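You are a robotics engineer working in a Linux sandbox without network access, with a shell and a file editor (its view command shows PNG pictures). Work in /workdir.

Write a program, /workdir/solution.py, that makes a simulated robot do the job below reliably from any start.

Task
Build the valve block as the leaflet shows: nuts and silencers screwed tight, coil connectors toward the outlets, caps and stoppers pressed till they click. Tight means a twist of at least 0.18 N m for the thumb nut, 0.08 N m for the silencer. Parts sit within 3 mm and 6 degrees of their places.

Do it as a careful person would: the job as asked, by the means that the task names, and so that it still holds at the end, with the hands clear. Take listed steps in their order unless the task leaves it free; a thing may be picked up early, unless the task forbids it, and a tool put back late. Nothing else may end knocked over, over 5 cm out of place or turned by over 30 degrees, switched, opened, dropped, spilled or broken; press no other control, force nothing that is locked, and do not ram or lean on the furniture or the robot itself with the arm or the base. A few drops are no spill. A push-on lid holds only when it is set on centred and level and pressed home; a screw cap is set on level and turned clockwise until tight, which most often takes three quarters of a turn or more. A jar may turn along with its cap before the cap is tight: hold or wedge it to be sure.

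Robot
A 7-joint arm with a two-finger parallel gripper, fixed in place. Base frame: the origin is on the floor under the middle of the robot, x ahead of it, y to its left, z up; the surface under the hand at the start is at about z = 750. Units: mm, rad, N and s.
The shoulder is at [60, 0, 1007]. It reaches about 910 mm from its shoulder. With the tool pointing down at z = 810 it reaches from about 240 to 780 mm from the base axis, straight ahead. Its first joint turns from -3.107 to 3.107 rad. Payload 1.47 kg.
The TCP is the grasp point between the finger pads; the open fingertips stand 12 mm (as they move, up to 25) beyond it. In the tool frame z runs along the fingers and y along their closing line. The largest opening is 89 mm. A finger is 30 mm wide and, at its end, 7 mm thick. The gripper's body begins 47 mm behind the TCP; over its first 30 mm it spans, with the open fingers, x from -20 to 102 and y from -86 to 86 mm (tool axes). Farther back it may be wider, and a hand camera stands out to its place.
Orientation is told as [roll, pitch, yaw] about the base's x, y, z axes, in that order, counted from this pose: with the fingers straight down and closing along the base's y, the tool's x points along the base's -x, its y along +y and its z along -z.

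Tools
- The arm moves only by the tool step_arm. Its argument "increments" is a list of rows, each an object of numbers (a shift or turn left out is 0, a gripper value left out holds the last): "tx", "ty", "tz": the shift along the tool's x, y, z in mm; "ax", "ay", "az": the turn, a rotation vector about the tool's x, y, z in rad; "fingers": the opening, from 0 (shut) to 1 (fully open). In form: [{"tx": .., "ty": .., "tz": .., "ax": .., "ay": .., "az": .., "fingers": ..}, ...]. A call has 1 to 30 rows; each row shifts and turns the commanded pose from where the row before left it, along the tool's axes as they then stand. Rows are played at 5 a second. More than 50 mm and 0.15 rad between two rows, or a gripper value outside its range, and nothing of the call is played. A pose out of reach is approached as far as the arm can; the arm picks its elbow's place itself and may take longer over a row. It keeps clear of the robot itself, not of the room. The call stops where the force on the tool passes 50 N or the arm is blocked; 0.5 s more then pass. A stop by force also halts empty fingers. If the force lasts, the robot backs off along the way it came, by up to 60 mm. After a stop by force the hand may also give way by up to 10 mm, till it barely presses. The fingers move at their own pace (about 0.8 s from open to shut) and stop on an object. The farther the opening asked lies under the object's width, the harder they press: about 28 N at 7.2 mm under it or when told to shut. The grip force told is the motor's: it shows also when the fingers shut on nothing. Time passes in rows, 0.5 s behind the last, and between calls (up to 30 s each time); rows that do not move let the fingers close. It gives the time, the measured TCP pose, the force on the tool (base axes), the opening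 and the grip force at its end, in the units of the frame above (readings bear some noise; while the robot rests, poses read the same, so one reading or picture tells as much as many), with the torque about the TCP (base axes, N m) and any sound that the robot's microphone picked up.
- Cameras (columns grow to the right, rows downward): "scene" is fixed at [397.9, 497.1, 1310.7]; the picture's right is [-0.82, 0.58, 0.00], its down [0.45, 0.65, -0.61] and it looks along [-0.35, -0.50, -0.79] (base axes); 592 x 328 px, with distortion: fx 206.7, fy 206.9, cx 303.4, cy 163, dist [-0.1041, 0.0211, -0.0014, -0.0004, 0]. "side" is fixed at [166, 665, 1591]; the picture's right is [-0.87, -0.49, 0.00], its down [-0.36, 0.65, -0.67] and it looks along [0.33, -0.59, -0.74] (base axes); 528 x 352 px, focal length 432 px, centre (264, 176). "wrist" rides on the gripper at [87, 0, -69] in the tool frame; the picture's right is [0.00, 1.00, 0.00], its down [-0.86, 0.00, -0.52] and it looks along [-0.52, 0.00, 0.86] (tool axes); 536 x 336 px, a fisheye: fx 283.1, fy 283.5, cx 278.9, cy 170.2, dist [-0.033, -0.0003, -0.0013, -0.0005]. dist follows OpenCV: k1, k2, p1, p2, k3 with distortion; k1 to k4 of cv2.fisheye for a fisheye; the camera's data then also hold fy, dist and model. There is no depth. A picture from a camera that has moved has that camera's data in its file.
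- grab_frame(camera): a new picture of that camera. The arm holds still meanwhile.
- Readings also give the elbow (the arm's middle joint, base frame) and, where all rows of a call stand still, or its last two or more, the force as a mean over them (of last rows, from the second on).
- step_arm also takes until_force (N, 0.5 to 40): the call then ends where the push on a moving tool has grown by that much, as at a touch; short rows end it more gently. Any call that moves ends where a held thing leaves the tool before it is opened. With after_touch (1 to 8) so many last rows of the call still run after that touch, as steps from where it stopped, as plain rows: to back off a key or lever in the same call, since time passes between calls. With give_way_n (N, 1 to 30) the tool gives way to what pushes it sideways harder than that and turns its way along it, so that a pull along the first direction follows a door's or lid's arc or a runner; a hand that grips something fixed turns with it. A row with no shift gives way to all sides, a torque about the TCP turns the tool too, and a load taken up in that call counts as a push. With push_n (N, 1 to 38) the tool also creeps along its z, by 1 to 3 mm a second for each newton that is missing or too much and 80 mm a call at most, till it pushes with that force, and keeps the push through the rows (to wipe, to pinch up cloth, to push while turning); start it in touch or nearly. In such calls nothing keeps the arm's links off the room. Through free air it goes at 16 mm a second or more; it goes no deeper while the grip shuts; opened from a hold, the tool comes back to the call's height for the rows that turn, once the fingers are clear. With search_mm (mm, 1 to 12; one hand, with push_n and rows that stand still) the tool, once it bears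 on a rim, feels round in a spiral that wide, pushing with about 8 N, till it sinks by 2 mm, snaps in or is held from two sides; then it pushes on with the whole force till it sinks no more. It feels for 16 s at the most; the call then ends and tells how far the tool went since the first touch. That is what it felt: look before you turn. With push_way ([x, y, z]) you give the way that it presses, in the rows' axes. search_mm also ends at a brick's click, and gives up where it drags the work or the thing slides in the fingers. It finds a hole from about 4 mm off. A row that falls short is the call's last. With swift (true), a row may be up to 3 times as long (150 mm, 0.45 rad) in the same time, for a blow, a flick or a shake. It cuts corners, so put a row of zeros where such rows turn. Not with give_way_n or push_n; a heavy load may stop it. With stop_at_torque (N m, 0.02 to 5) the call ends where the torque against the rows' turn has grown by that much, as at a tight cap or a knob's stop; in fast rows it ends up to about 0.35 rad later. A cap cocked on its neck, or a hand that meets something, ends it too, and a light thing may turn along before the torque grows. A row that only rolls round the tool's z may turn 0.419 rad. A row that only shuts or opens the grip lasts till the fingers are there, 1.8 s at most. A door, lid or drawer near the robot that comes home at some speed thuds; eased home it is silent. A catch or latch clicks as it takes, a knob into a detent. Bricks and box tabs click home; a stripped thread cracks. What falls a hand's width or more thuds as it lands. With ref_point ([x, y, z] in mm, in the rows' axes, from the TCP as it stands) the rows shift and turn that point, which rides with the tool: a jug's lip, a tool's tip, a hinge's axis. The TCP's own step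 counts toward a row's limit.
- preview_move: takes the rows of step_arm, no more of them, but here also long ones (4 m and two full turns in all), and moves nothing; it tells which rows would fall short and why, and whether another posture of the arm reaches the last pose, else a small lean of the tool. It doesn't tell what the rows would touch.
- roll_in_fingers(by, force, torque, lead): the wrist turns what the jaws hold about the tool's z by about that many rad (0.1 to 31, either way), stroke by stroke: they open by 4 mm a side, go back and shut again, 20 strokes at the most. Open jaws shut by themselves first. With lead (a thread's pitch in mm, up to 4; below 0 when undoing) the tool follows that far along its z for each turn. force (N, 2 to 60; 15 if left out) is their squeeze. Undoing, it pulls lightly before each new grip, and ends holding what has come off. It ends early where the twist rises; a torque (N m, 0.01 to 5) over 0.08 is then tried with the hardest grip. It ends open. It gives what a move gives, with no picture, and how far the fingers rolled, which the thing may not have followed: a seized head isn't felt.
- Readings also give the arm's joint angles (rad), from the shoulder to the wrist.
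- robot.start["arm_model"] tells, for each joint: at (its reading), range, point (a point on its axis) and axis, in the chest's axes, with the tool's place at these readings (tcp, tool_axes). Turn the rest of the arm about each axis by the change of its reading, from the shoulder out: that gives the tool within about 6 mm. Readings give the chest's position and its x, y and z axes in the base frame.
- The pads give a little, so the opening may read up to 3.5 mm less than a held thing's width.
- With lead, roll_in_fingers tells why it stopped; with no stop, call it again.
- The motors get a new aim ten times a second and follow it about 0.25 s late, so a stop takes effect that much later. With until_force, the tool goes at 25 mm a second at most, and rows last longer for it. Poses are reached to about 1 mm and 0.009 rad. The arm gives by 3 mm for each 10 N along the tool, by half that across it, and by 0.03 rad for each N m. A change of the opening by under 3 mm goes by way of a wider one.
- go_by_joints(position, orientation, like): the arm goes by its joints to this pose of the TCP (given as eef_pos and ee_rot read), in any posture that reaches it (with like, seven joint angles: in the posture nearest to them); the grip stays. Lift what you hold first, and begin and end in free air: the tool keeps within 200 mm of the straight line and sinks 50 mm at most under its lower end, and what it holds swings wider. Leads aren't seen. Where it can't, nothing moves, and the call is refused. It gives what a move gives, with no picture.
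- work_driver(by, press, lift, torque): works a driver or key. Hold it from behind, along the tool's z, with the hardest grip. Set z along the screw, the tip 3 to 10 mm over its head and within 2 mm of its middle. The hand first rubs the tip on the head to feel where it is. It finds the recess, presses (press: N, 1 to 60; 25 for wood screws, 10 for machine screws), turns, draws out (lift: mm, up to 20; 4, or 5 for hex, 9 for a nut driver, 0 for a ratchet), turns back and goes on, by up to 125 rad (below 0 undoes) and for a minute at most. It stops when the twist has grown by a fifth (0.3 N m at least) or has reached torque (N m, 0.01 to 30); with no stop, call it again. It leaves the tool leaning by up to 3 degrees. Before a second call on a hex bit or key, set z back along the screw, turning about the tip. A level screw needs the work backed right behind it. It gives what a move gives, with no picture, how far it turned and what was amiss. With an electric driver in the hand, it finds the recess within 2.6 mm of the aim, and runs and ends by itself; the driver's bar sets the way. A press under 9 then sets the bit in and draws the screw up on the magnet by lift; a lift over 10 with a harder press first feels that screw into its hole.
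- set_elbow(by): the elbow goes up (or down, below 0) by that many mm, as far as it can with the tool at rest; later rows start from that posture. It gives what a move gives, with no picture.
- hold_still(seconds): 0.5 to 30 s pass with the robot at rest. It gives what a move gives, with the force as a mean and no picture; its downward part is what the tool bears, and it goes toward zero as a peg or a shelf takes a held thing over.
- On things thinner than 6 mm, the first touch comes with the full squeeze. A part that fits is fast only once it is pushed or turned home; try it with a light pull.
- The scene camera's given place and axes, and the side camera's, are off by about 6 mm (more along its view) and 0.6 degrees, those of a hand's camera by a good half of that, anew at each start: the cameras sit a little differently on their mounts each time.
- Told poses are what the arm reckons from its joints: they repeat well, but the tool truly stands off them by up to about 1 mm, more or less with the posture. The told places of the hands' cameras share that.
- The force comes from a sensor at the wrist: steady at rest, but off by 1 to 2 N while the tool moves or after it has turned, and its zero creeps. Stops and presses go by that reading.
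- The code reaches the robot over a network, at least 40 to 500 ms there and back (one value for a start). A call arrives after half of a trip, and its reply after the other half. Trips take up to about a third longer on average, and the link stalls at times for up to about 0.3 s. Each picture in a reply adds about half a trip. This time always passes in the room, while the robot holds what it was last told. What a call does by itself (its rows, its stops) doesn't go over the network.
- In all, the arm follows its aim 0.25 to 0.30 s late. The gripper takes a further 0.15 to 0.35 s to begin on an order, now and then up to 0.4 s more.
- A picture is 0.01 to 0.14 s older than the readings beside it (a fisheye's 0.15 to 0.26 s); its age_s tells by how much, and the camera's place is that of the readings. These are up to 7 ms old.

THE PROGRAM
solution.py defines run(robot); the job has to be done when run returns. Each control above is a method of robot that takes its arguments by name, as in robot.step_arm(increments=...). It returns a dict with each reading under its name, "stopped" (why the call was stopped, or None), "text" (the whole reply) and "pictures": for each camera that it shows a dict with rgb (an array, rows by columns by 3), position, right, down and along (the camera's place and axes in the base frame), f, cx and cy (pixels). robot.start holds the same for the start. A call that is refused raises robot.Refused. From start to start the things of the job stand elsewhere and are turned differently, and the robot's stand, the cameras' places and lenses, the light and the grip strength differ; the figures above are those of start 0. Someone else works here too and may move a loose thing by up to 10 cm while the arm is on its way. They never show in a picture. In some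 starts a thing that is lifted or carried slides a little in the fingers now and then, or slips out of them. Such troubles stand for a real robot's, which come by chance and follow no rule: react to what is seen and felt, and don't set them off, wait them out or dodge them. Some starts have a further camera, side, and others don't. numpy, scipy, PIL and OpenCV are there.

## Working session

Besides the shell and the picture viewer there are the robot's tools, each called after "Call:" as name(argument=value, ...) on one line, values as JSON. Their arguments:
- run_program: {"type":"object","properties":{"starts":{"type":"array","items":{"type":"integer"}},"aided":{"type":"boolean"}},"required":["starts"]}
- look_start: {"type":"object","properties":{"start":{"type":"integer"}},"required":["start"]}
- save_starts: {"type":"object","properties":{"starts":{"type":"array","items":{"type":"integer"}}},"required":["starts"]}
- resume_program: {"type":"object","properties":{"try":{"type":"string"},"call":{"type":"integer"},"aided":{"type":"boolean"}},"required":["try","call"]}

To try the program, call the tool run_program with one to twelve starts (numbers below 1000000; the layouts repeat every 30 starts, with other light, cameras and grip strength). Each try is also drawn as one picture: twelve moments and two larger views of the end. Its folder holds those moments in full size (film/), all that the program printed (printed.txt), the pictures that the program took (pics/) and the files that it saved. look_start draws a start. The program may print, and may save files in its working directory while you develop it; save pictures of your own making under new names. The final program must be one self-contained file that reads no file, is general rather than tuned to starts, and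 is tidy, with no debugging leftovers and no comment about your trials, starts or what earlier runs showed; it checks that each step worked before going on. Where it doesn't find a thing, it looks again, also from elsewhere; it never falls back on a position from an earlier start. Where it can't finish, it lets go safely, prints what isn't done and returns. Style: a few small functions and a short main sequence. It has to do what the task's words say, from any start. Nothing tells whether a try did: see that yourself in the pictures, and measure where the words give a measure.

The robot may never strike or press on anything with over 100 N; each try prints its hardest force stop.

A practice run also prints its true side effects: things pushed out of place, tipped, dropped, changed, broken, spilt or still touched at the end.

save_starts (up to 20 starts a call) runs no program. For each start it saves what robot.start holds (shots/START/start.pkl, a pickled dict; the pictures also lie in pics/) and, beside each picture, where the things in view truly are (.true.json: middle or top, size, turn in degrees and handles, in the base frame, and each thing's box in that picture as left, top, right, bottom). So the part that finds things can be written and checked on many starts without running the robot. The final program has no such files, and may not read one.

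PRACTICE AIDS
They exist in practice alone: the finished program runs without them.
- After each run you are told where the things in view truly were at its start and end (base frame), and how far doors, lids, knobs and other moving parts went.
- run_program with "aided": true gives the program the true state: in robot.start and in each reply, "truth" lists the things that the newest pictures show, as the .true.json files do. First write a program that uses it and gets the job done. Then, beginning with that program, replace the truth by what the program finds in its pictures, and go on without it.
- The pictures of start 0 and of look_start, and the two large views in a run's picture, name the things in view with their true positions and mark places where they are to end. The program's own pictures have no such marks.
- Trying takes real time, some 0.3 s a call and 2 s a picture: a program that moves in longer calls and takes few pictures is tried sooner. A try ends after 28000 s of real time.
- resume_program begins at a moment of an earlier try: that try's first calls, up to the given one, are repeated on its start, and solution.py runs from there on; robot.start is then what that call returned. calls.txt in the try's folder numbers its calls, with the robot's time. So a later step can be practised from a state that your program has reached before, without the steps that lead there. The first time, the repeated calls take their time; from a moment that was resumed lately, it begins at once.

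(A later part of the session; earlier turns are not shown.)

Call:
run_program(starts=[246,247,248,249,250,251,252,253,254,255,256,257])

```text
start 246: the program ran to its end; ended at 1924 s after 990 calls; force stops 0; side effects: none; picture: runs/039_start246/film.png
truly, at the start (base frame, mm): valve cartridge middle [592.0, 464.0, 789.0], turned 149.0 degrees; solenoid coil middle [686.0, -229.0, 781.0], turned 121.0 degrees; valve cartridge middle [739.0, 275.0, 784.0], turned -62.0 degrees; solenoid coil middle [705.0, -147.0, 781.0], turned 84.0 degrees; valve cartridge middle [701.0, 225.0, 784.0], turned 142.0 degrees; solenoid coil middle [485.0, -367.0, 765.0], turned -142.0 degrees; valve cartridge middle [754.0, 348.0, 784.0], turned -147.0 degrees; solenoid coil middle [544.0, -186.0, 781.0], turned -61.0 degrees; retaining plate middle [733.0, 47.0, 769.0], turned -93.0 degrees; coil cap middle [769.0, -285.0, 757.0], turned 159.0 degrees; coil cap middle [477.0, -116.0, 757.0], turned 148.0 degrees; coil cap middle [632.0, -274.0, 773.0], turned -113.0 degrees; coil cap middle [560.0, -400.0, 757.0], turned 169.0 degrees; thumb nut middle [572.0, 261.0, 782.0], turned -73.0 degrees; silencer middle [653.0, 166.0, 768.0], turned 146.0 degrees; test port stopper middle [472.0, 367.0, 767.0], turned 35.0 degrees
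truly, at the end (base frame, mm): valve cartridge middle [616.0, 131.0, 798.0], turned 123.0 degrees; solenoid coil middle [611.0, 23.0, 807.0], turned -90.0 degrees; valve cartridge middle [616.0, 23.0, 798.0], turned -35.0 degrees; solenoid coil middle [610.0, 76.0, 807.0], turned 92.0 degrees; valve cartridge middle [616.0, -31.0, 798.0], turned 37.0 degrees; solenoid coil middle [611.0, 131.0, 807.0], turned -90.0 degrees; valve cartridge middle [617.0, 77.0, 798.0], turned -144.0 degrees; solenoid coil middle [610.0, -31.0, 807.0], turned -90.0 degrees; retaining plate middle [617.0, 50.0, 789.0], turned -90.0 degrees; coil cap middle [617.0, 77.0, 830.0], turned -167.0 degrees; coil cap middle [616.0, -31.0, 830.0], turned 96.0 degrees; coil cap middle [616.0, 23.0, 830.0], turned -90.0 degrees; coil cap middle [616.0, 131.0, 830.0], turned -106.0 degrees; thumb nut middle [616.0, -74.0, 800.0], turned 148.0 degrees; silencer middle [568.0, 158.0, 795.0], turned 127.0 degrees; test port stopper middle [568.0, 77.0, 785.0], turned 27.0 degrees
The valve block is built.

start 247: the program ran to its end; ended at 1763 s after 754 calls; force stops 0; side effects: none; picture: runs/039_start247/film.png
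truly, at the start (base frame, mm): valve cartridge middle [636.0, 170.0, 784.0], turned 93.0 degrees; solenoid coil middle [698.0, -227.0, 781.0], turned -147.0 degrees; valve cartridge middle [756.0, 248.0, 784.0], turned 105.0 degrees; solenoid coil middle [744.0, -151.0, 771.0], turned 6.0 degrees; valve cartridge middle [506.0, 132.0, 784.0], turned -105.0 degrees; solenoid coil middle [488.0, -350.0, 765.0], turned 177.0 degrees; valve cartridge middle [484.0, 326.0, 784.0], turned -91.0 degrees; solenoid coil middle [515.0, -145.0, 765.0], turned -25.0 degrees; retaining plate middle [694.0, 12.0, 769.0], turned -91.0 degrees; coil cap middle [495.0, -80.0, 757.0], turned 103.0 degrees; coil cap middle [740.0, -351.0, 773.0], turned 3.0 degrees; coil cap middle [752.0, -254.0, 773.0], turned 13.0 degrees; coil cap middle [496.0, -403.0, 757.0], turned 107.0 degrees; thumb nut middle [572.0, 335.0, 782.0], turned -90.0 degrees; silencer middle [584.0, 180.0, 767.0], turned 164.0 degrees; test port stopper middle [755.0, 102.0, 767.0], turned 132.0 degrees
truly, at the end (base frame, mm): valve cartridge middle [616.0, -27.0, 798.0], turned 93.0 degrees; solenoid coil middle [610.0, -27.0, 807.0], turned -90.0 degrees; valve cartridge middle [616.0, 27.0, 798.0], turned 34.0 degrees; solenoid coil middle [610.0, 27.0, 807.0], turned -90.0 degrees; valve cartridge middle [616.0, -81.0, 798.0], turned 172.0 degrees; solenoid coil middle [610.0, 81.0, 807.0], turned -90.0 degrees; valve cartridge middle [616.0, 81.0, 798.0], turned -121.0 degrees; solenoid coil middle [610.0, -81.0, 807.0], turned -90.0 degrees; retaining plate middle [616.0, 0.0, 789.0], turned -90.0 degrees; coil cap middle [616.0, -81.0, 830.0], turned 50.0 degrees; coil cap middle [616.0, 27.0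, 830.0], turned 29.0 degrees; coil cap middle [616.0, -27.0, 830.0], turned -28.0 degrees; coil cap middle [616.0, 81.0, 830.0], turned 152.0 degrees; thumb nut middle [616.0, 124.0, 800.0], turned 109.0 degrees; silencer middle [568.0, -108.0, 795.0], turned -100.0 degrees; test port stopper middle [568.0, -27.0, 785.0], turned -175.0 degrees
The valve block is built.

start 248: the program ran to its end; ended at 1823 s after 863 calls; force stops 0; side effects: none; picture: runs/039_start248/film.png
truly, at the start (base frame, mm): valve cartridge middle [357.0, 39.0, 784.0], turned 132.0 degrees; solenoid coil middle [551.0, -370.0, 781.0], turned -163.0 degrees; valve cartridge middle [413.0, 367.0, 784.0], turned -120.0 degrees; solenoid coil middle [447.0, -166.0, 765.0], turned 88.0 degrees; valve cartridge middle [763.0, 436.0, 784.0], turned -105.0 degrees; solenoid coil middle [734.0, -310.0, 765.0], turned -157.0 degrees; valve cartridge middle [415.0, 200.0, 784.0], turned -65.0 degrees; solenoid coil middle [623.0, -458.0, 765.0], turned -38.0 degrees; retaining plate middle [675.0, -1.0, 769.0], turned -89.0 degrees; coil cap middle [608.0, 101.0, 757.0], turned 62.0 degrees; coil cap middle [611.0, -321.0, 773.0], turned -54.0 degrees; coil cap middle [423.0, -222.0, 757.0], turned 139.0 degrees; coil cap middle [712.0, -221.0, 757.0], turned 160.0 degrees; thumb nut middle [629.0, 350.0, 782.0], turned -77.0 degrees; silencer middle [736.0, 129.0, 768.0], turned -167.0 degrees; test port stopper middle [444.0, 312.0, 767.0], turned 14.0 degrees
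truly, at the end (base frame, mm): valve cartridge middle [566.0, -81.0, 798.0], turned 12.0 degrees; solenoid coil middle [560.0, 80.0, 807.0], turned -90.0 degrees; valve cartridge middle [566.0, 27.0, 798.0], turned -135.0 degrees; solenoid coil middle [561.0, -81.0, 807.0], turned -90.0 degrees; valve cartridge middle [567.0, 81.0, 798.0], turned -146.0 degrees; solenoid coil middle [561.0, -27.0, 807.0], turned -90.0 degrees; valve cartridge middle [566.0, -27.0, 798.0], turned -20.0 degrees; solenoid coil middle [560.0, 27.0, 807.0], turned -91.0 degrees; retaining plate middle [567.0, 0.0, 789.0], turned -90.0 degrees; coil cap middle [566.0, -81.0, 830.0], turned 34.0 degrees; coil cap middle [567.0, 81.0, 830.0], turned -17.0 degrees; coil cap middle [566.0, -27.0, 830.0], turned -169.0 degrees; coil cap middle [566.0, 27.0, 830.0], turned 175.0 degrees; thumb nut middle [566.0, 124.0, 800.0], turned 126.0 degrees; silencer middle [518.0, -108.0, 795.0], turned -130.0 degrees; test port stopper middle [518.0, -27.0, 785.0], turned 29.0 degrees
The valve block is built.

start 249: the program ran to its end; ended at 2083 s after 1034 calls; force stops 0; side effects: none; picture: runs/039_start249/film.png
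truly, at the start (base frame, mm): valve cartridge middle [733.0, 135.0, 784.0], turned -5.0 degrees; solenoid coil middle [583.0, -480.0, 781.0], turned -96.0 degrees; valve cartridge middle [408.0, 23.0, 784.0], turned -31.0 degrees; solenoid coil middle [719.0, -310.0, 765.0], turned -125.0 degrees; valve cartridge middle [452.0, 186.0, 784.0], turned -154.0 degrees; solenoid coil middle [421.0, -428.0, 765.0], turned -21.0 degrees; valve cartridge middle [391.0, -143.0, 784.0], turned -89.0 degrees; solenoid coil middle [680.0, -567.0, 781.0], turned -144.0 degrees; retaining plate middle [649.0, -217.0, 769.0], turned -88.0 degrees; coil cap middle [512.0, -650.0, 757.0], turned 27.0 degrees; coil cap middle [466.0, -619.0, 757.0], turned -129.0 degrees; coil cap middle [750.0, -527.0, 757.0], turned 19.0 degrees; coil cap middle [469.0, -571.0, 757.0], turned 171.0 degrees; thumb nut middle [605.0, 84.0, 782.0], turned -24.0 degrees; silencer middle [687.0, 229.0, 768.0], turned -107.0 degrees; test port stopper middle [609.0, -32.0, 767.0], turned 115.0 degrees
truly, at the end (base frame, mm): valve cartridge middle [566.0, -173.0, 798.0], turned -65.0 degrees; solenoid coil middle [560.0, -120.0, 807.0], turned -90.0 degrees; valve cartridge middle [566.0, -227.0, 798.0], turned -61.0 degrees; solenoid coil middle [561.0, -281.0, 807.0], turned 90.0 degrees; valve cartridge middle [566.0, -119.0, 798.0], turned -154.0 degrees; solenoid coil middle [560.0, -227.0, 807.0], turned -90.0 degrees; valve cartridge middle [566.0, -281.0, 798.0], turned 49.0 degrees; solenoid coil middle [561.0, -173.0, 807.0], turned -90.0 degrees; retaining plate middle [566.0, -200.0, 789.0], turned -90.0 degrees; coil cap middle [566.0, -119.0, 830.0], turned 76.0 degrees; coil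 cap middle [566.0, -173.0, 830.0], turned -135.0 degrees; coil cap middle [566.0, -227.0, 830.0], turned 45.0 degrees; coil cap middle [566.0, -281.0, 830.0], turned 126.0 degrees; thumb nut middle [566.0, -324.0, 800.0], turned 43.0 degrees; silencer middle [518.0, -92.0, 795.0], turned -85.0 degrees; test port stopper middle [518.0, -227.0, 785.0], turned 144.0 degrees
The valve block is built.

start 250: the program ran to its end; ended at 1633 s after 775 calls; force stops 0; side effects: none; picture: runs/039_start250/film.png
truly, at the start (base frame, mm): valve cartridge middle [754.0, 367.0, 784.0], turned 0.0 degrees; solenoid coil middle [438.0, -90.0, 765.0], turned 131.0 degrees; valve cartridge middle [721.0, 428.0, 784.0], turned -107.0 degrees; solenoid coil middle [522.0, -450.0, 765.0], turned 7.0 degrees; valve cartridge middle [393.0, 236.0, 784.0], turned 14.0 degrees; solenoid coil middle [668.0, -282.0, 781.0], turned 101.0 degrees; valve cartridge middle [710.0, 175.0, 784.0], turned 124.0 degrees; solenoid coil middle [509.0, -256.0, 781.0], turned -28.0 degrees; retaining plate middle [660.0, 0.0, 769.0], turned -90.0 degrees; coil cap middle [705.0, -40.0, 757.0], turned 177.0 degrees; coil cap middle [565.0, -394.0, 773.0], turned -179.0 degrees; coil cap middle [663.0, -430.0, 757.0], turned -78.0 degrees; coil cap middle [618.0, -392.0, 773.0], turned 39.0 degrees; thumb nut middle [521.0, 211.0, 782.0], turned -37.0 degrees; silencer middle [613.0, 96.0, 768.0], turned -179.0 degrees; test port stopper middle [598.0, -63.0, 767.0], turned 151.0 degrees
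truly, at the end (base frame, mm): valve cartridge middle [566.0, 27.0, 798.0], turned -71.0 degrees; solenoid coil middle [561.0, -27.0, 807.0], turned -90.0 degrees; valve cartridge middle [566.0, 81.0, 798.0], turned 176.0 degrees; solenoid coil middle [560.0, 27.0, 807.0], turned -90.0 degrees; valve cartridge middle [566.0, -27.0, 798.0], turned -106.0 degrees; solenoid coil middle [560.0, 80.0, 807.0], turned -90.0 degrees; valve cartridge middle [566.0, -81.0, 798.0], turned 49.0 degrees; solenoid coil middle [560.0, -81.0, 807.0], turned -90.0 degrees; retaining plate middle [567.0, 0.0, 789.0], turned -90.0 degrees; coil cap middle [566.0, -81.0, 830.0], turned 170.0 degrees; coil cap middle [566.0, -27.0, 830.0], turned -141.0 degrees; coil cap middle [566.0, 81.0, 830.0], turned -111.0 degrees; coil cap middle [566.0, 27.0, 830.0], turned 100.0 degrees; thumb nut middle [566.0, -124.0, 800.0], turned 150.0 degrees; silencer middle [518.0, -108.0, 795.0], turned 177.0 degrees; test port stopper middle [518.0, -27.0, 785.0], turned 151.0 degrees
The valve block is built.

start 251: the program ran to its end; ended at 2132 s after 952 calls; force stops 0; side effects: none; picture: runs/039_start251/film.png
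truly, at the start (base frame, mm): valve cartridge middle [681.0, 114.0, 784.0], turned 38.0 degrees; solenoid coil middle [757.0, -359.0, 765.0], turned -147.0 degrees; valve cartridge middle [626.0, 389.0, 784.0], turned 8.0 degrees; solenoid coil middle [427.0, -181.0, 765.0], turned -141.0 degrees; valve cartridge middle [371.0, 244.0, 784.0], turned 165.0 degrees; solenoid coil middle [454.0, -391.0, 767.0], turned -95.0 degrees; valve cartridge middle [741.0, 149.0, 784.0], turned -108.0 degrees; solenoid coil middle [459.0, -226.0, 765.0], turned -153.0 degrees; retaining plate middle [677.0, -82.0, 769.0], turned -97.0 degrees; coil cap middle [423.0, -296.0, 757.0], turned -59.0 degrees; coil cap middle [655.0, -471.0, 773.0], turned 27.0 degrees; coil cap middle [439.0, -451.0, 757.0], turned -141.0 degrees; coil cap middle [725.0, -260.0, 757.0], turned 112.0 degrees; thumb nut middle [523.0, 248.0, 782.0], turned -172.0 degrees; silencer middle [696.0, 287.0, 768.0], turned 48.0 degrees; test port stopper middle [779.0, 323.0, 767.0], turned 138.0 degrees
truly, at the end (base frame, mm): valve cartridge middle [566.0, -131.0, 798.0], turned -44.0 degrees; solenoid coil middle [560.0, 30.0, 807.0], turned -88.0 degrees; valve cartridge middle [566.0, 31.0, 798.0], turned -53.0 degrees; solenoid coil middle [560.0, -131.0, 807.0], turned -90.0 degrees; valve cartridge middle [566.0, -23.0, 798.0], turned 165.0 degrees; solenoid coil middle [561.0, -77.0, 807.0], turned -92.0 degrees; valve cartridge middle [566.0, -77.0, 798.0], turned -179.0 degrees; solenoid coil middle [560.0, -23.0, 807.0], turned -90.0 degrees; retaining plate middle [566.0, -50.0, 789.0], turned -90.0 degrees; coil cap middle [566.0, -77.0, 830.0], turned -59.0 degrees; coil cap middle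 [566.0, 31.0, 830.0], turned 68.0 degrees; coil cap middle [566.0, -23.0, 830.0], turned -96.0 degrees; coil cap middle [566.0, -131.0, 830.0], turned 67.0 degrees; thumb nut middle [566.0, 74.0, 800.0], turned 59.0 degrees; silencer middle [518.0, -158.0, 795.0], turned 44.0 degrees; test port stopper middle [518.0, -23.0, 785.0], turned 54.0 degrees
The valve block is built.

start 252: the program ran to its end; ended at 1655 s after 786 calls; force stops 0; side effects: none; picture: runs/039_start252/film.png
truly, at the start (base frame, mm): valve cartridge middle [454.0, 56.0, 784.0], turned -91.0 degrees; solenoid coil middle [555.0, -285.0, 781.0], turned -146.0 degrees; valve cartridge middle [762.0, 136.0, 784.0], turned -180.0 degrees; solenoid coil middle [668.0, -500.0, 765.0], turned 24.0 degrees; valve cartridge middle [428.0, 349.0, 784.0], turned 24.0 degrees; solenoid coil middle [734.0, -225.0, 767.0], turned 26.0 degrees; valve cartridge middle [836.0, 194.0, 784.0], turned 103.0 degrees; solenoid coil middle [558.0, -357.0, 781.0], turned 39.0 degrees; retaining plate middle [710.0, -50.0, 769.0], turned -90.0 degrees; coil cap middle [654.0, -51.0, 757.0], turned 142.0 degrees; coil cap middle [784.0, -204.0, 757.0], turned 169.0 degrees; coil cap middle [521.0, -189.0, 757.0], turned -160.0 degrees; coil cap middle [632.0, -205.0, 757.0], turned 70.0 degrees; thumb nut middle [572.0, 285.0, 782.0], turned -90.0 degrees; silencer middle [661.0, 45.0, 759.0], turned 89.0 degrees; test port stopper middle [750.0, 264.0, 767.0], turned -39.0 degrees
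truly, at the end (base frame, mm): valve cartridge middle [616.0, -131.0, 798.0], turned 134.0 degrees; solenoid coil middle [611.0, 31.0, 807.0], turned -90.0 degrees; valve cartridge middle [616.0, -77.0, 798.0], turned 136.0 degrees; solenoid coil middle [610.0, -23.0, 807.0], turned -90.0 degrees; valve cartridge middle [616.0, 31.0, 798.0], turned -96.0 degrees; solenoid coil middle [610.0, -77.0, 807.0], turned -90.0 degrees; valve cartridge middle [616.0, -23.0, 798.0], turned 91.0 degrees; solenoid coil middle [610.0, -131.0, 807.0], turned -90.0 degrees; retaining plate middle [616.0, -50.0, 789.0], turned -90.0 degrees; coil cap middle [616.0, -77.0, 830.0], turned 135.0 degrees; coil cap middle [616.0, 31.0, 830.0], turned -157.0 degrees; coil cap middle [616.0, -23.0, 830.0], turned -138.0 degrees; coil cap middle [616.0, -131.0, 830.0], turned 130.0 degrees; thumb nut middle [616.0, -174.0, 800.0], turned -58.0 degrees; silencer middle [568.0, -158.0, 795.0], turned 58.0 degrees; test port stopper middle [568.0, -23.0, 785.0], turned -118.0 degrees
The valve block is built.

start 253: the program ran to its end; ended at 1826 s after 857 calls; force stops 0; side effects: none; picture: runs/039_start253/film.png
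truly, at the start (base frame, mm): valve cartridge middle [700.0, 522.0, 784.0], turned -158.0 degrees; solenoid coil middle [425.0, -36.0, 765.0], turned 133.0 degrees; valve cartridge middle [478.0, 559.0, 784.0], turned -48.0 degrees; solenoid coil middle [750.0, -220.0, 765.0], turned 156.0 degrees; valve cartridge middle [704.0, 178.0, 784.0], turned -96.0 degrees; solenoid coil middle [481.0, -269.0, 765.0], turned 116.0 degrees; valve cartridge middle [831.0, 338.0, 784.0], turned 90.0 degrees; solenoid coil middle [445.0, -163.0, 765.0], turned 69.0 degrees; retaining plate middle [644.0, 77.0, 769.0], turned -89.0 degrees; coil cap middle [740.0, -352.0, 757.0], turned 148.0 degrees; coil cap middle [485.0, 58.0, 757.0], turned -155.0 degrees; coil cap middle [724.0, -122.0, 757.0], turned -119.0 degrees; coil cap middle [581.0, -318.0, 773.0], turned 176.0 degrees; thumb nut middle [525.0, 437.0, 782.0], turned 42.0 degrees; silencer middle [699.0, 462.0, 768.0], turned 58.0 degrees; test port stopper middle [410.0, 297.0, 767.0], turned -50.0 degrees
truly, at the end (base frame, mm): valve cartridge middle [566.0, 77.0, 798.0], turned -177.0 degrees; solenoid coil middle [561.0, 23.0, 807.0], turned -90.0 degrees; valve cartridge middle [566.0, 131.0, 798.0], turned -168.0 degrees; solenoid coil middle [560.0, 77.0, 807.0], turned -90.0 degrees; valve cartridge middle [566.0, -31.0, 798.0], turned 125.0 degrees; solenoid coil middle [560.0, 131.0, 807.0], turned -90.0 degrees; valve cartridge middle [566.0, 23.0, 798.0], turned 57.0 degrees; solenoid coil middle [560.0, -32.0, 807.0], turned -90.0 degrees; retaining plate middle [566.0, 50.0, 789.0], turned -90.0 degrees; coil cap middle [566.0, 131.0, 830.0], turned 16.0 degrees; coil cap middle [566.0,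 -31.0, 830.0], turned -100.0 degrees; coil cap middle [566.0, 23.0, 830.0], turned 15.0 degrees; coil cap middle [566.0, 77.0, 830.0], turned 125.0 degrees; thumb nut middle [566.0, 174.0, 800.0], turned -155.0 degrees; silencer middle [518.0, 158.0, 795.0], turned 9.0 degrees; test port stopper middle [518.0, 23.0, 785.0], turned 17.0 degrees
The valve block is built.

start 254: the program ran to its end; ended at 1885 s after 867 calls; force stops 0; side effects: none; picture: runs/039_start254/film.png
truly, at the start (base frame, mm): valve cartridge middle [426.0, 168.0, 760.0], turned 45.0 degrees; solenoid coil middle [491.0, -396.0, 781.0], turned -52.0 degrees; valve cartridge middle [724.0, 249.0, 784.0], turned -32.0 degrees; solenoid coil middle [654.0, -348.0, 765.0], turned 46.0 degrees; valve cartridge middle [399.0, 141.0, 784.0], turned 38.0 degrees; solenoid coil middle [724.0, -266.0, 765.0], turned -86.0 degrees; valve cartridge middle [752.0, 481.0, 784.0], turned -28.0 degrees; solenoid coil middle [496.0, -127.0, 771.0], turned 20.0 degrees; retaining plate middle [668.0, 10.0, 769.0], turned -79.0 degrees; coil cap middle [640.0, -80.0, 757.0], turned -36.0 degrees; coil cap middle [454.0, 40.0, 757.0], turned -105.0 degrees; coil cap middle [458.0, -12.0, 757.0], turned -38.0 degrees; coil cap middle [495.0, -335.0, 773.0], turned 70.0 degrees; thumb nut middle [630.0, 413.0, 782.0], turned -138.0 degrees; silencer middle [740.0, 382.0, 768.0], turned 4.0 degrees; test port stopper middle [352.0, 388.0, 767.0], turned -177.0 degrees
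truly, at the end (base frame, mm): valve cartridge middle [566.0, 23.0, 798.0], turned 128.0 degrees; solenoid coil middle [560.0, 131.0, 807.0], turned -90.0 degrees; valve cartridge middle [566.0, 77.0, 798.0], turned -130.0 degrees; solenoid coil middle [560.0, 77.0, 807.0], turned -90.0 degrees; valve cartridge middle [566.0, -31.0, 798.0], turned -98.0 degrees; solenoid coil middle [560.0, 23.0, 807.0], turned -90.0 degrees; valve cartridge middle [566.0, 131.0, 798.0], turned -34.0 degrees; solenoid coil middle [560.0, -31.0, 807.0], turned -89.0 degrees; retaining plate middle [566.0, 50.0, 789.0], turned -90.0 degrees; coil cap middle [566.0, -31.0, 830.0], turned -51.0 degrees; coil cap middle [566.0, 23.0, 830.0], turned -128.0 degrees; coil cap middle [566.0, 77.0, 830.0], turned -53.0 degrees; coil cap middle [566.0, 131.0, 830.0], turned 120.0 degrees; thumb nut middle [566.0, 174.0, 800.0], turned 83.0 degrees; silencer middle [518.0, 158.0, 795.0], turned 12.0 degrees; test port stopper middle [518.0, 77.0, 785.0], turned 138.0 degrees
The valve block is built.

start 255: the program ran to its end; ended at 1613 s after 712 calls; force stops 0; side effects: none; picture: runs/039_start255/film.png
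truly, at the start (base frame, mm): valve cartridge middle [832.0, 357.0, 784.0], turned -66.0 degrees; solenoid coil middle [702.0, -247.0, 781.0], turned -41.0 degrees; valve cartridge middle [737.0, 346.0, 784.0], turned -73.0 degrees; solenoid coil middle [617.0, -204.0, 781.0], turned 86.0 degrees; valve cartridge middle [393.0, 347.0, 784.0], turned 171.0 degrees; solenoid coil middle [448.0, -185.0, 765.0], turned -70.0 degrees; valve cartridge middle [764.0, 274.0, 784.0], turned 86.0 degrees; solenoid coil middle [516.0, -235.0, 767.0], turned 90.0 degrees; retaining plate middle [674.0, -20.0, 769.0], turned -80.0 degrees; coil cap middle [420.0, 48.0, 757.0], turned 56.0 degrees; coil cap middle [570.0, -464.0, 757.0], turned -158.0 degrees; coil cap middle [619.0, -390.0, 773.0], turned 154.0 degrees; coil cap middle [661.0, -399.0, 773.0], turned -108.0 degrees; thumb nut middle [612.0, 235.0, 782.0], turned 128.0 degrees; silencer middle [709.0, 192.0, 768.0], turned -50.0 degrees; test port stopper middle [468.0, 147.0, 767.0], turned -52.0 degrees
truly, at the end (base frame, mm): valve cartridge middle [566.0, 81.0, 798.0], turned -98.0 degrees; solenoid coil middle [560.0, 80.0, 807.0], turned -90.0 degrees; valve cartridge middle [566.0, -27.0, 798.0], turned -151.0 degrees; solenoid coil middle [561.0, -81.0, 807.0], turned -90.0 degrees; valve cartridge middle [566.0, 27.0, 798.0], turned 126.0 degrees; solenoid coil middle [561.0, -28.0, 807.0], turned -90.0 degrees; valve cartridge middle [566.0, -81.0, 798.0], turned 0.0 degrees; solenoid coil middle [560.0, 27.0, 807.0], turned -90.0 degrees; retaining plate middle [566.0, 0.0, 789.0], turned -90.0 degrees; coil cap middle [566.0, -81.0, 830.0], turned -11.0 degrees; coil cap middle [566.0, 81.0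, 830.0], turned -83.0 degrees; coil cap middle [566.0, -27.0, 830.0], turned -146.0 degrees; coil cap middle [566.0, 27.0, 830.0], turned -71.0 degrees; thumb nut middle [566.0, -124.0, 800.0], turned -38.0 degrees; silencer middle [518.0, 108.0, 795.0], turned 24.0 degrees; test port stopper middle [518.0, -27.0, 785.0], turned -98.0 degrees
The valve block is built.

start 256: the program ran to its end; ended at 2001 s after 919 calls; force stops 0; side effects: none; picture: runs/039_start256/film.png
truly, at the start (base frame, mm): valve cartridge middle [719.0, 271.0, 784.0], turned 69.0 degrees; solenoid coil middle [438.0, -191.0, 765.0], turned 6.0 degrees; valve cartridge middle [765.0, 334.0, 784.0], turned 56.0 degrees; solenoid coil middle [535.0, -77.0, 781.0], turned 167.0 degrees; valve cartridge middle [698.0, 529.0, 784.0], turned -84.0 degrees; solenoid coil middle [475.0, -111.0, 781.0], turned 73.0 degrees; valve cartridge middle [366.0, 172.0, 784.0], turned -155.0 degrees; solenoid coil middle [725.0, -139.0, 765.0], turned 130.0 degrees; retaining plate middle [662.0, 130.0, 769.0], turned -91.0 degrees; coil cap middle [609.0, -39.0, 757.0], turned -180.0 degrees; coil cap middle [623.0, -307.0, 760.0], turned -4.0 degrees; coil cap middle [580.0, -336.0, 757.0], turned 0.0 degrees; coil cap middle [484.0, -340.0, 757.0], turned -50.0 degrees; thumb nut middle [517.0, 461.0, 782.0], turned 78.0 degrees; silencer middle [730.0, 450.0, 768.0], turned 169.0 degrees; test port stopper middle [727.0, 131.0, 767.0], turned -125.0 degrees
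truly, at the end (base frame, mm): valve cartridge middle [566.0, 73.0, 798.0], turned 1.0 degrees; solenoid coil middle [560.0, 181.0, 807.0], turned -90.0 degrees; valve cartridge middle [566.0, 127.0, 798.0], turned 15.0 degrees; solenoid coil middle [560.0, 19.0, 807.0], turned -90.0 degrees; valve cartridge middle [566.0, 181.0, 798.0], turned -75.0 degrees; solenoid coil middle [560.0, 73.0, 807.0], turned -91.0 degrees; valve cartridge middle [566.0, 19.0, 798.0], turned 70.0 degrees; solenoid coil middle [560.0, 127.0, 807.0], turned -89.0 degrees; retaining plate middle [566.0, 100.0, 789.0], turned -90.0 degrees; coil cap middle [566.0, 19.0, 830.0], turned 141.0 degrees; coil cap middle [566.0, 73.0, 830.0], turned 39.0 degrees; coil cap middle [566.0, 127.0, 830.0], turned 46.0 degrees; coil cap middle [566.0, 181.0, 830.0], turned 11.0 degrees; thumb nut middle [566.0, 224.0, 800.0], turned -171.0 degrees; silencer middle [518.0, 208.0, 795.0], turned 150.0 degrees; test port stopper middle [518.0, 127.0, 785.0], turned -95.0 degrees
The valve block is built.

start 257: the program ran to its end; ended at 1457 s after 692 calls; force stops 0; side effects: none; picture: runs/039_start257/film.png
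truly, at the start (base frame, mm): valve cartridge middle [731.0, 245.0, 784.0], turned -27.0 degrees; solenoid coil middle [446.0, -202.0, 765.0], turned -46.0 degrees; valve cartridge middle [346.0, 92.0, 784.0], turned -1.0 degrees; solenoid coil middle [717.0, -158.0, 765.0], turned 130.0 degrees; valve cartridge middle [741.0, 432.0, 784.0], turned 55.0 degrees; solenoid coil middle [670.0, -285.0, 781.0], turned -58.0 degrees; valve cartridge middle [454.0, 469.0, 784.0], turned -138.0 degrees; solenoid coil middle [533.0, -358.0, 765.0], turned 105.0 degrees; retaining plate middle [663.0, 129.0, 769.0], turned -90.0 degrees; coil cap middle [736.0, -243.0, 757.0], turned -111.0 degrees; coil cap middle [421.0, -109.0, 757.0], turned 42.0 degrees; coil cap middle [462.0, 17.0, 757.0], turned 55.0 degrees; coil cap middle [702.0, -49.0, 757.0], turned -78.0 degrees; thumb nut middle [522.0, 435.0, 782.0], turned -90.0 degrees; silencer middle [567.0, 577.0, 768.0], turned 131.0 degrees; test port stopper middle [800.0, 366.0, 767.0], turned 97.0 degrees
truly, at the end (base frame, mm): valve cartridge middle [566.0, 73.0, 798.0], turned -87.0 degrees; solenoid coil middle [560.0, 73.0, 807.0], turned -90.0 degrees; valve cartridge middle [566.0, 19.0, 798.0], turned -122.0 degrees; solenoid coil middle [560.0, 19.0, 807.0], turned -90.0 degrees; valve cartridge middle [566.0, 127.0, 798.0], turned 29.0 degrees; solenoid coil middle [560.0, 180.0, 807.0], turned -90.0 degrees; valve cartridge middle [566.0, 181.0, 798.0], turned 149.0 degrees; solenoid coil middle [561.0, 127.0, 807.0], turned -90.0 degrees; retaining plate middle [566.0, 100.0, 789.0], turned -90.0 degrees; coil cap middle [566.0, 181.0, 830.0], turned -21.0 degrees; coil cap middle [566.0, 127.0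, 830.0], turned -26.0 degrees; coil cap middle [566.0, 19.0, 830.0], turned 32.0 degrees; coil cap middle [566.0, 73.0, 830.0], turned -71.0 degrees; thumb nut middle [566.0, -24.0, 800.0], turned -55.0 degrees; silencer middle [518.0, 208.0, 795.0], turned 119.0 degrees; test port stopper middle [518.0, 127.0, 785.0], turned 93.0 degrees
The valve block is built.
```

View /workdir/runs/039_start246/film.png

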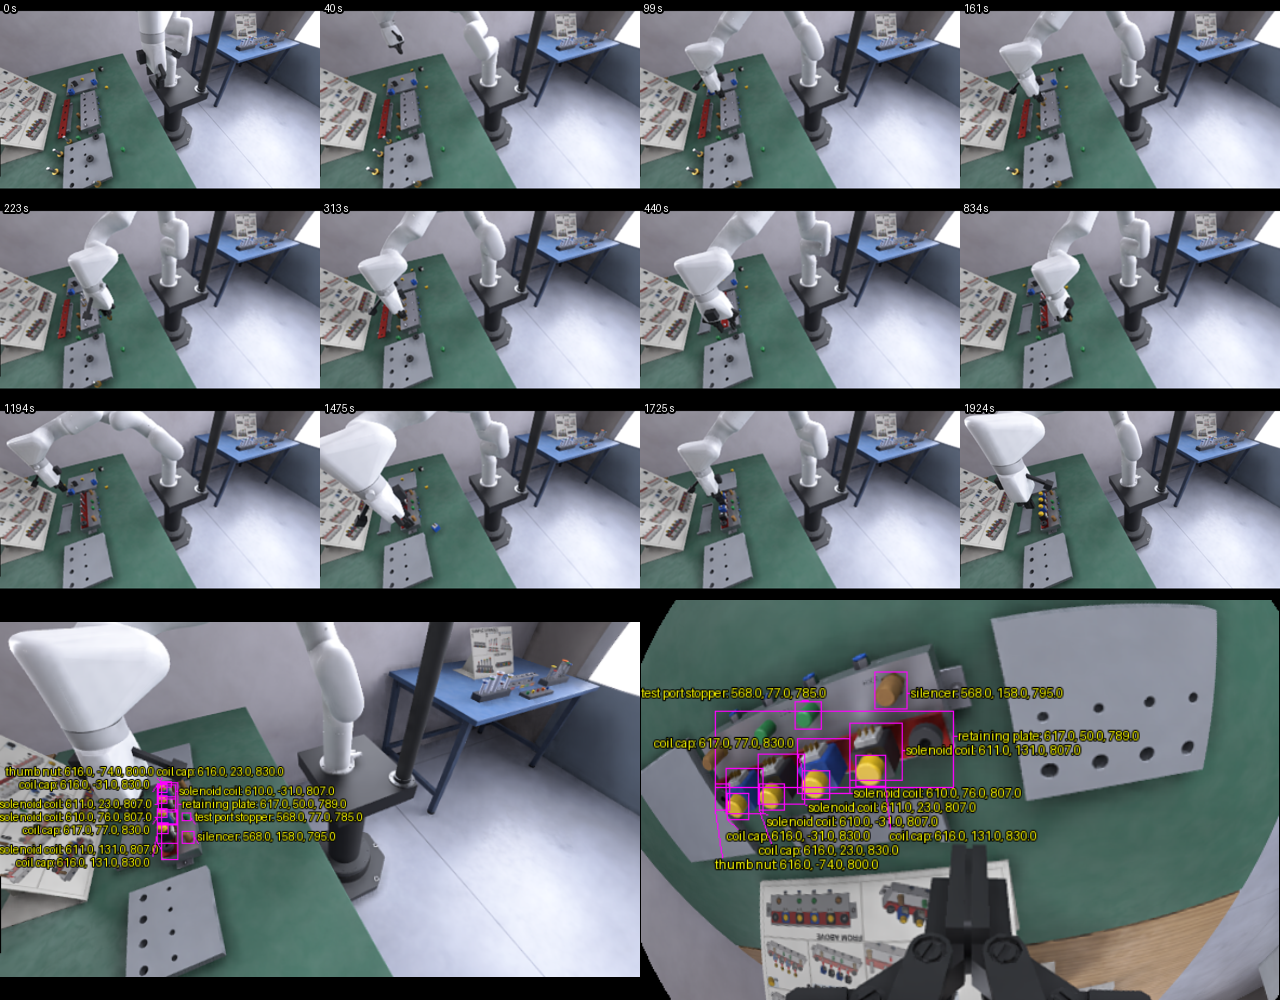

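View /workdir/runs/039_start249/film.png

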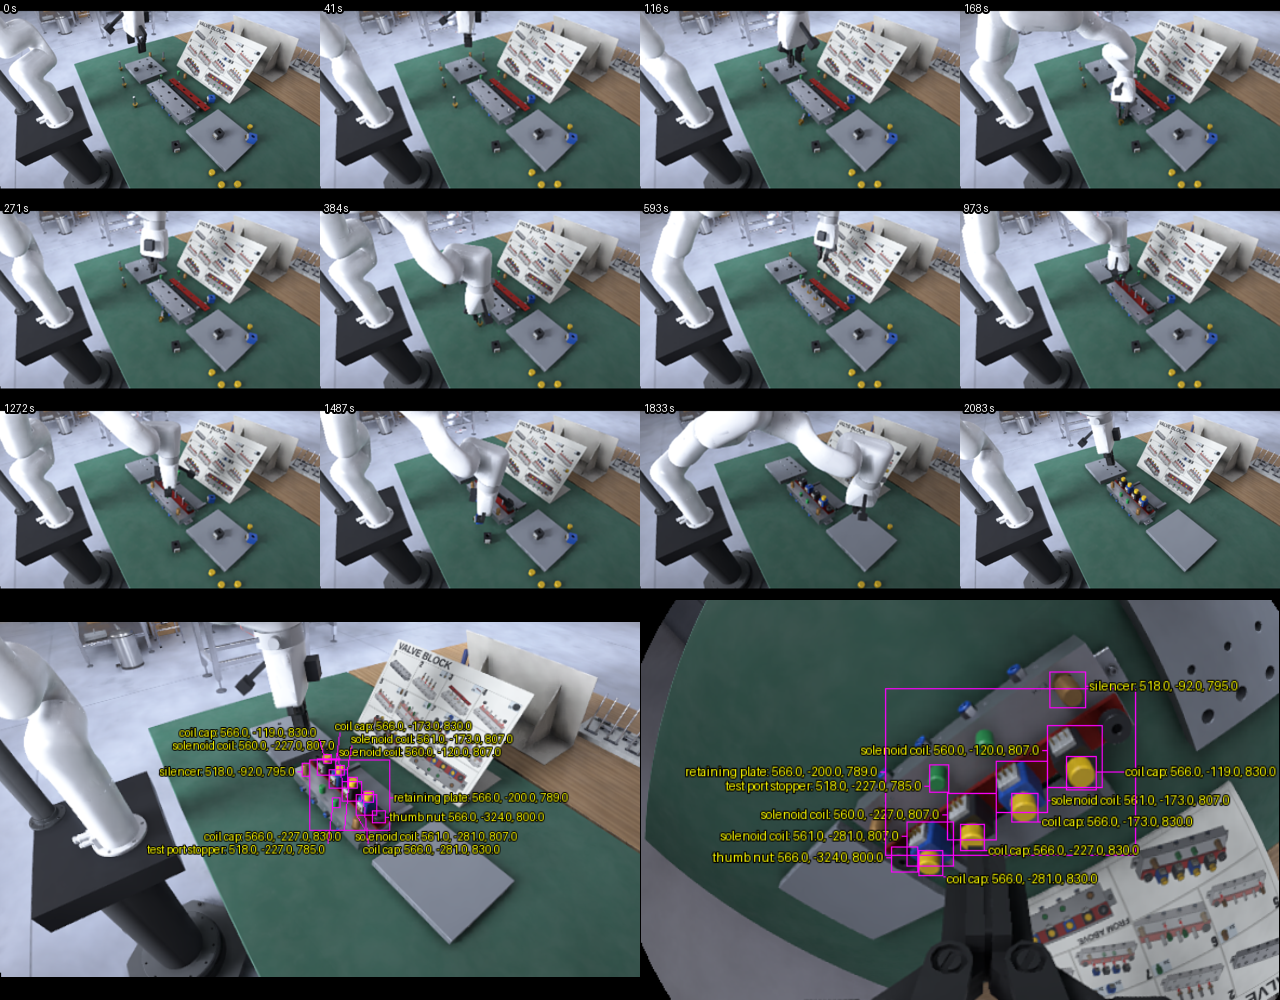

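```bash
cd /workdir && cp solution.py tmp/solution_039.py && cp -r src tmp/src_039 && ls runs/039_start246 && cat tmp/fp.py && sed -n 1,40p runs/039_start246/calls.txt | cut -c1-220
```

```text
calls.txt
film
film.png
pics
printed.txt
solution.py
exec(open('/workdir/dev/lib.py').read())
def fpics(run, lo=0, hi=10**9):
    V=[]
    for f in sorted(glob.glob(run+'/pics/*_wrist.json')):
        n=int(os.path.basename(f).split('_')[0])
        if not lo<=n<=hi: continue
        d=json.load(open(f)); d['rgb']=cv2.imread(f.replace('.json','.png'))[...,::-1]
        cam=frame(d['position'],np.array([d['right'],d['down'],d['along']]).T)
        v=Picture(d,cam@np.linalg.inv(Picture.mount),0); v.n=n; V.append(v)
    return V
1 0.1 s preview_move
2 6.4 s step_arm
3 6.5 s grab_frame
4 6.8 s preview_move
5 10.7 s step_arm
6 10.8 s grab_frame
7 10.9 s preview_move
8 14.2 s step_arm
9 14.3 s grab_frame
10 14.4 s preview_move
11 17.1 s step_arm
12 17.2 s grab_frame
13 17.4 s preview_move
14 20.0 s step_arm
15 20.1 s grab_frame
16 20.2 s preview_move
17 22.9 s step_arm
18 23.0 s grab_frame
19 23.1 s preview_move
20 26.4 s step_arm
21 26.5 s grab_frame
22 26.7 s preview_move
23 30.8 s step_arm
24 31.0 s grab_frame
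25 31.1 s preview_move
26 33.8 s step_arm
27 33.9 s grab_frame
28 34.0 s preview_move
29 36.9 s step_arm
30 37.0 s grab_frame
31 37.1 s preview_move
32 40.0 s step_arm
33 40.1 s grab_frame
34 67.6 s preview_move
35 70.7 s step_arm
36 70.8 s grab_frame
37 71.2 s preview_move
38 74.2 s step_arm
39 74.3 s grab_frame
40 74.5 s preview_move
```

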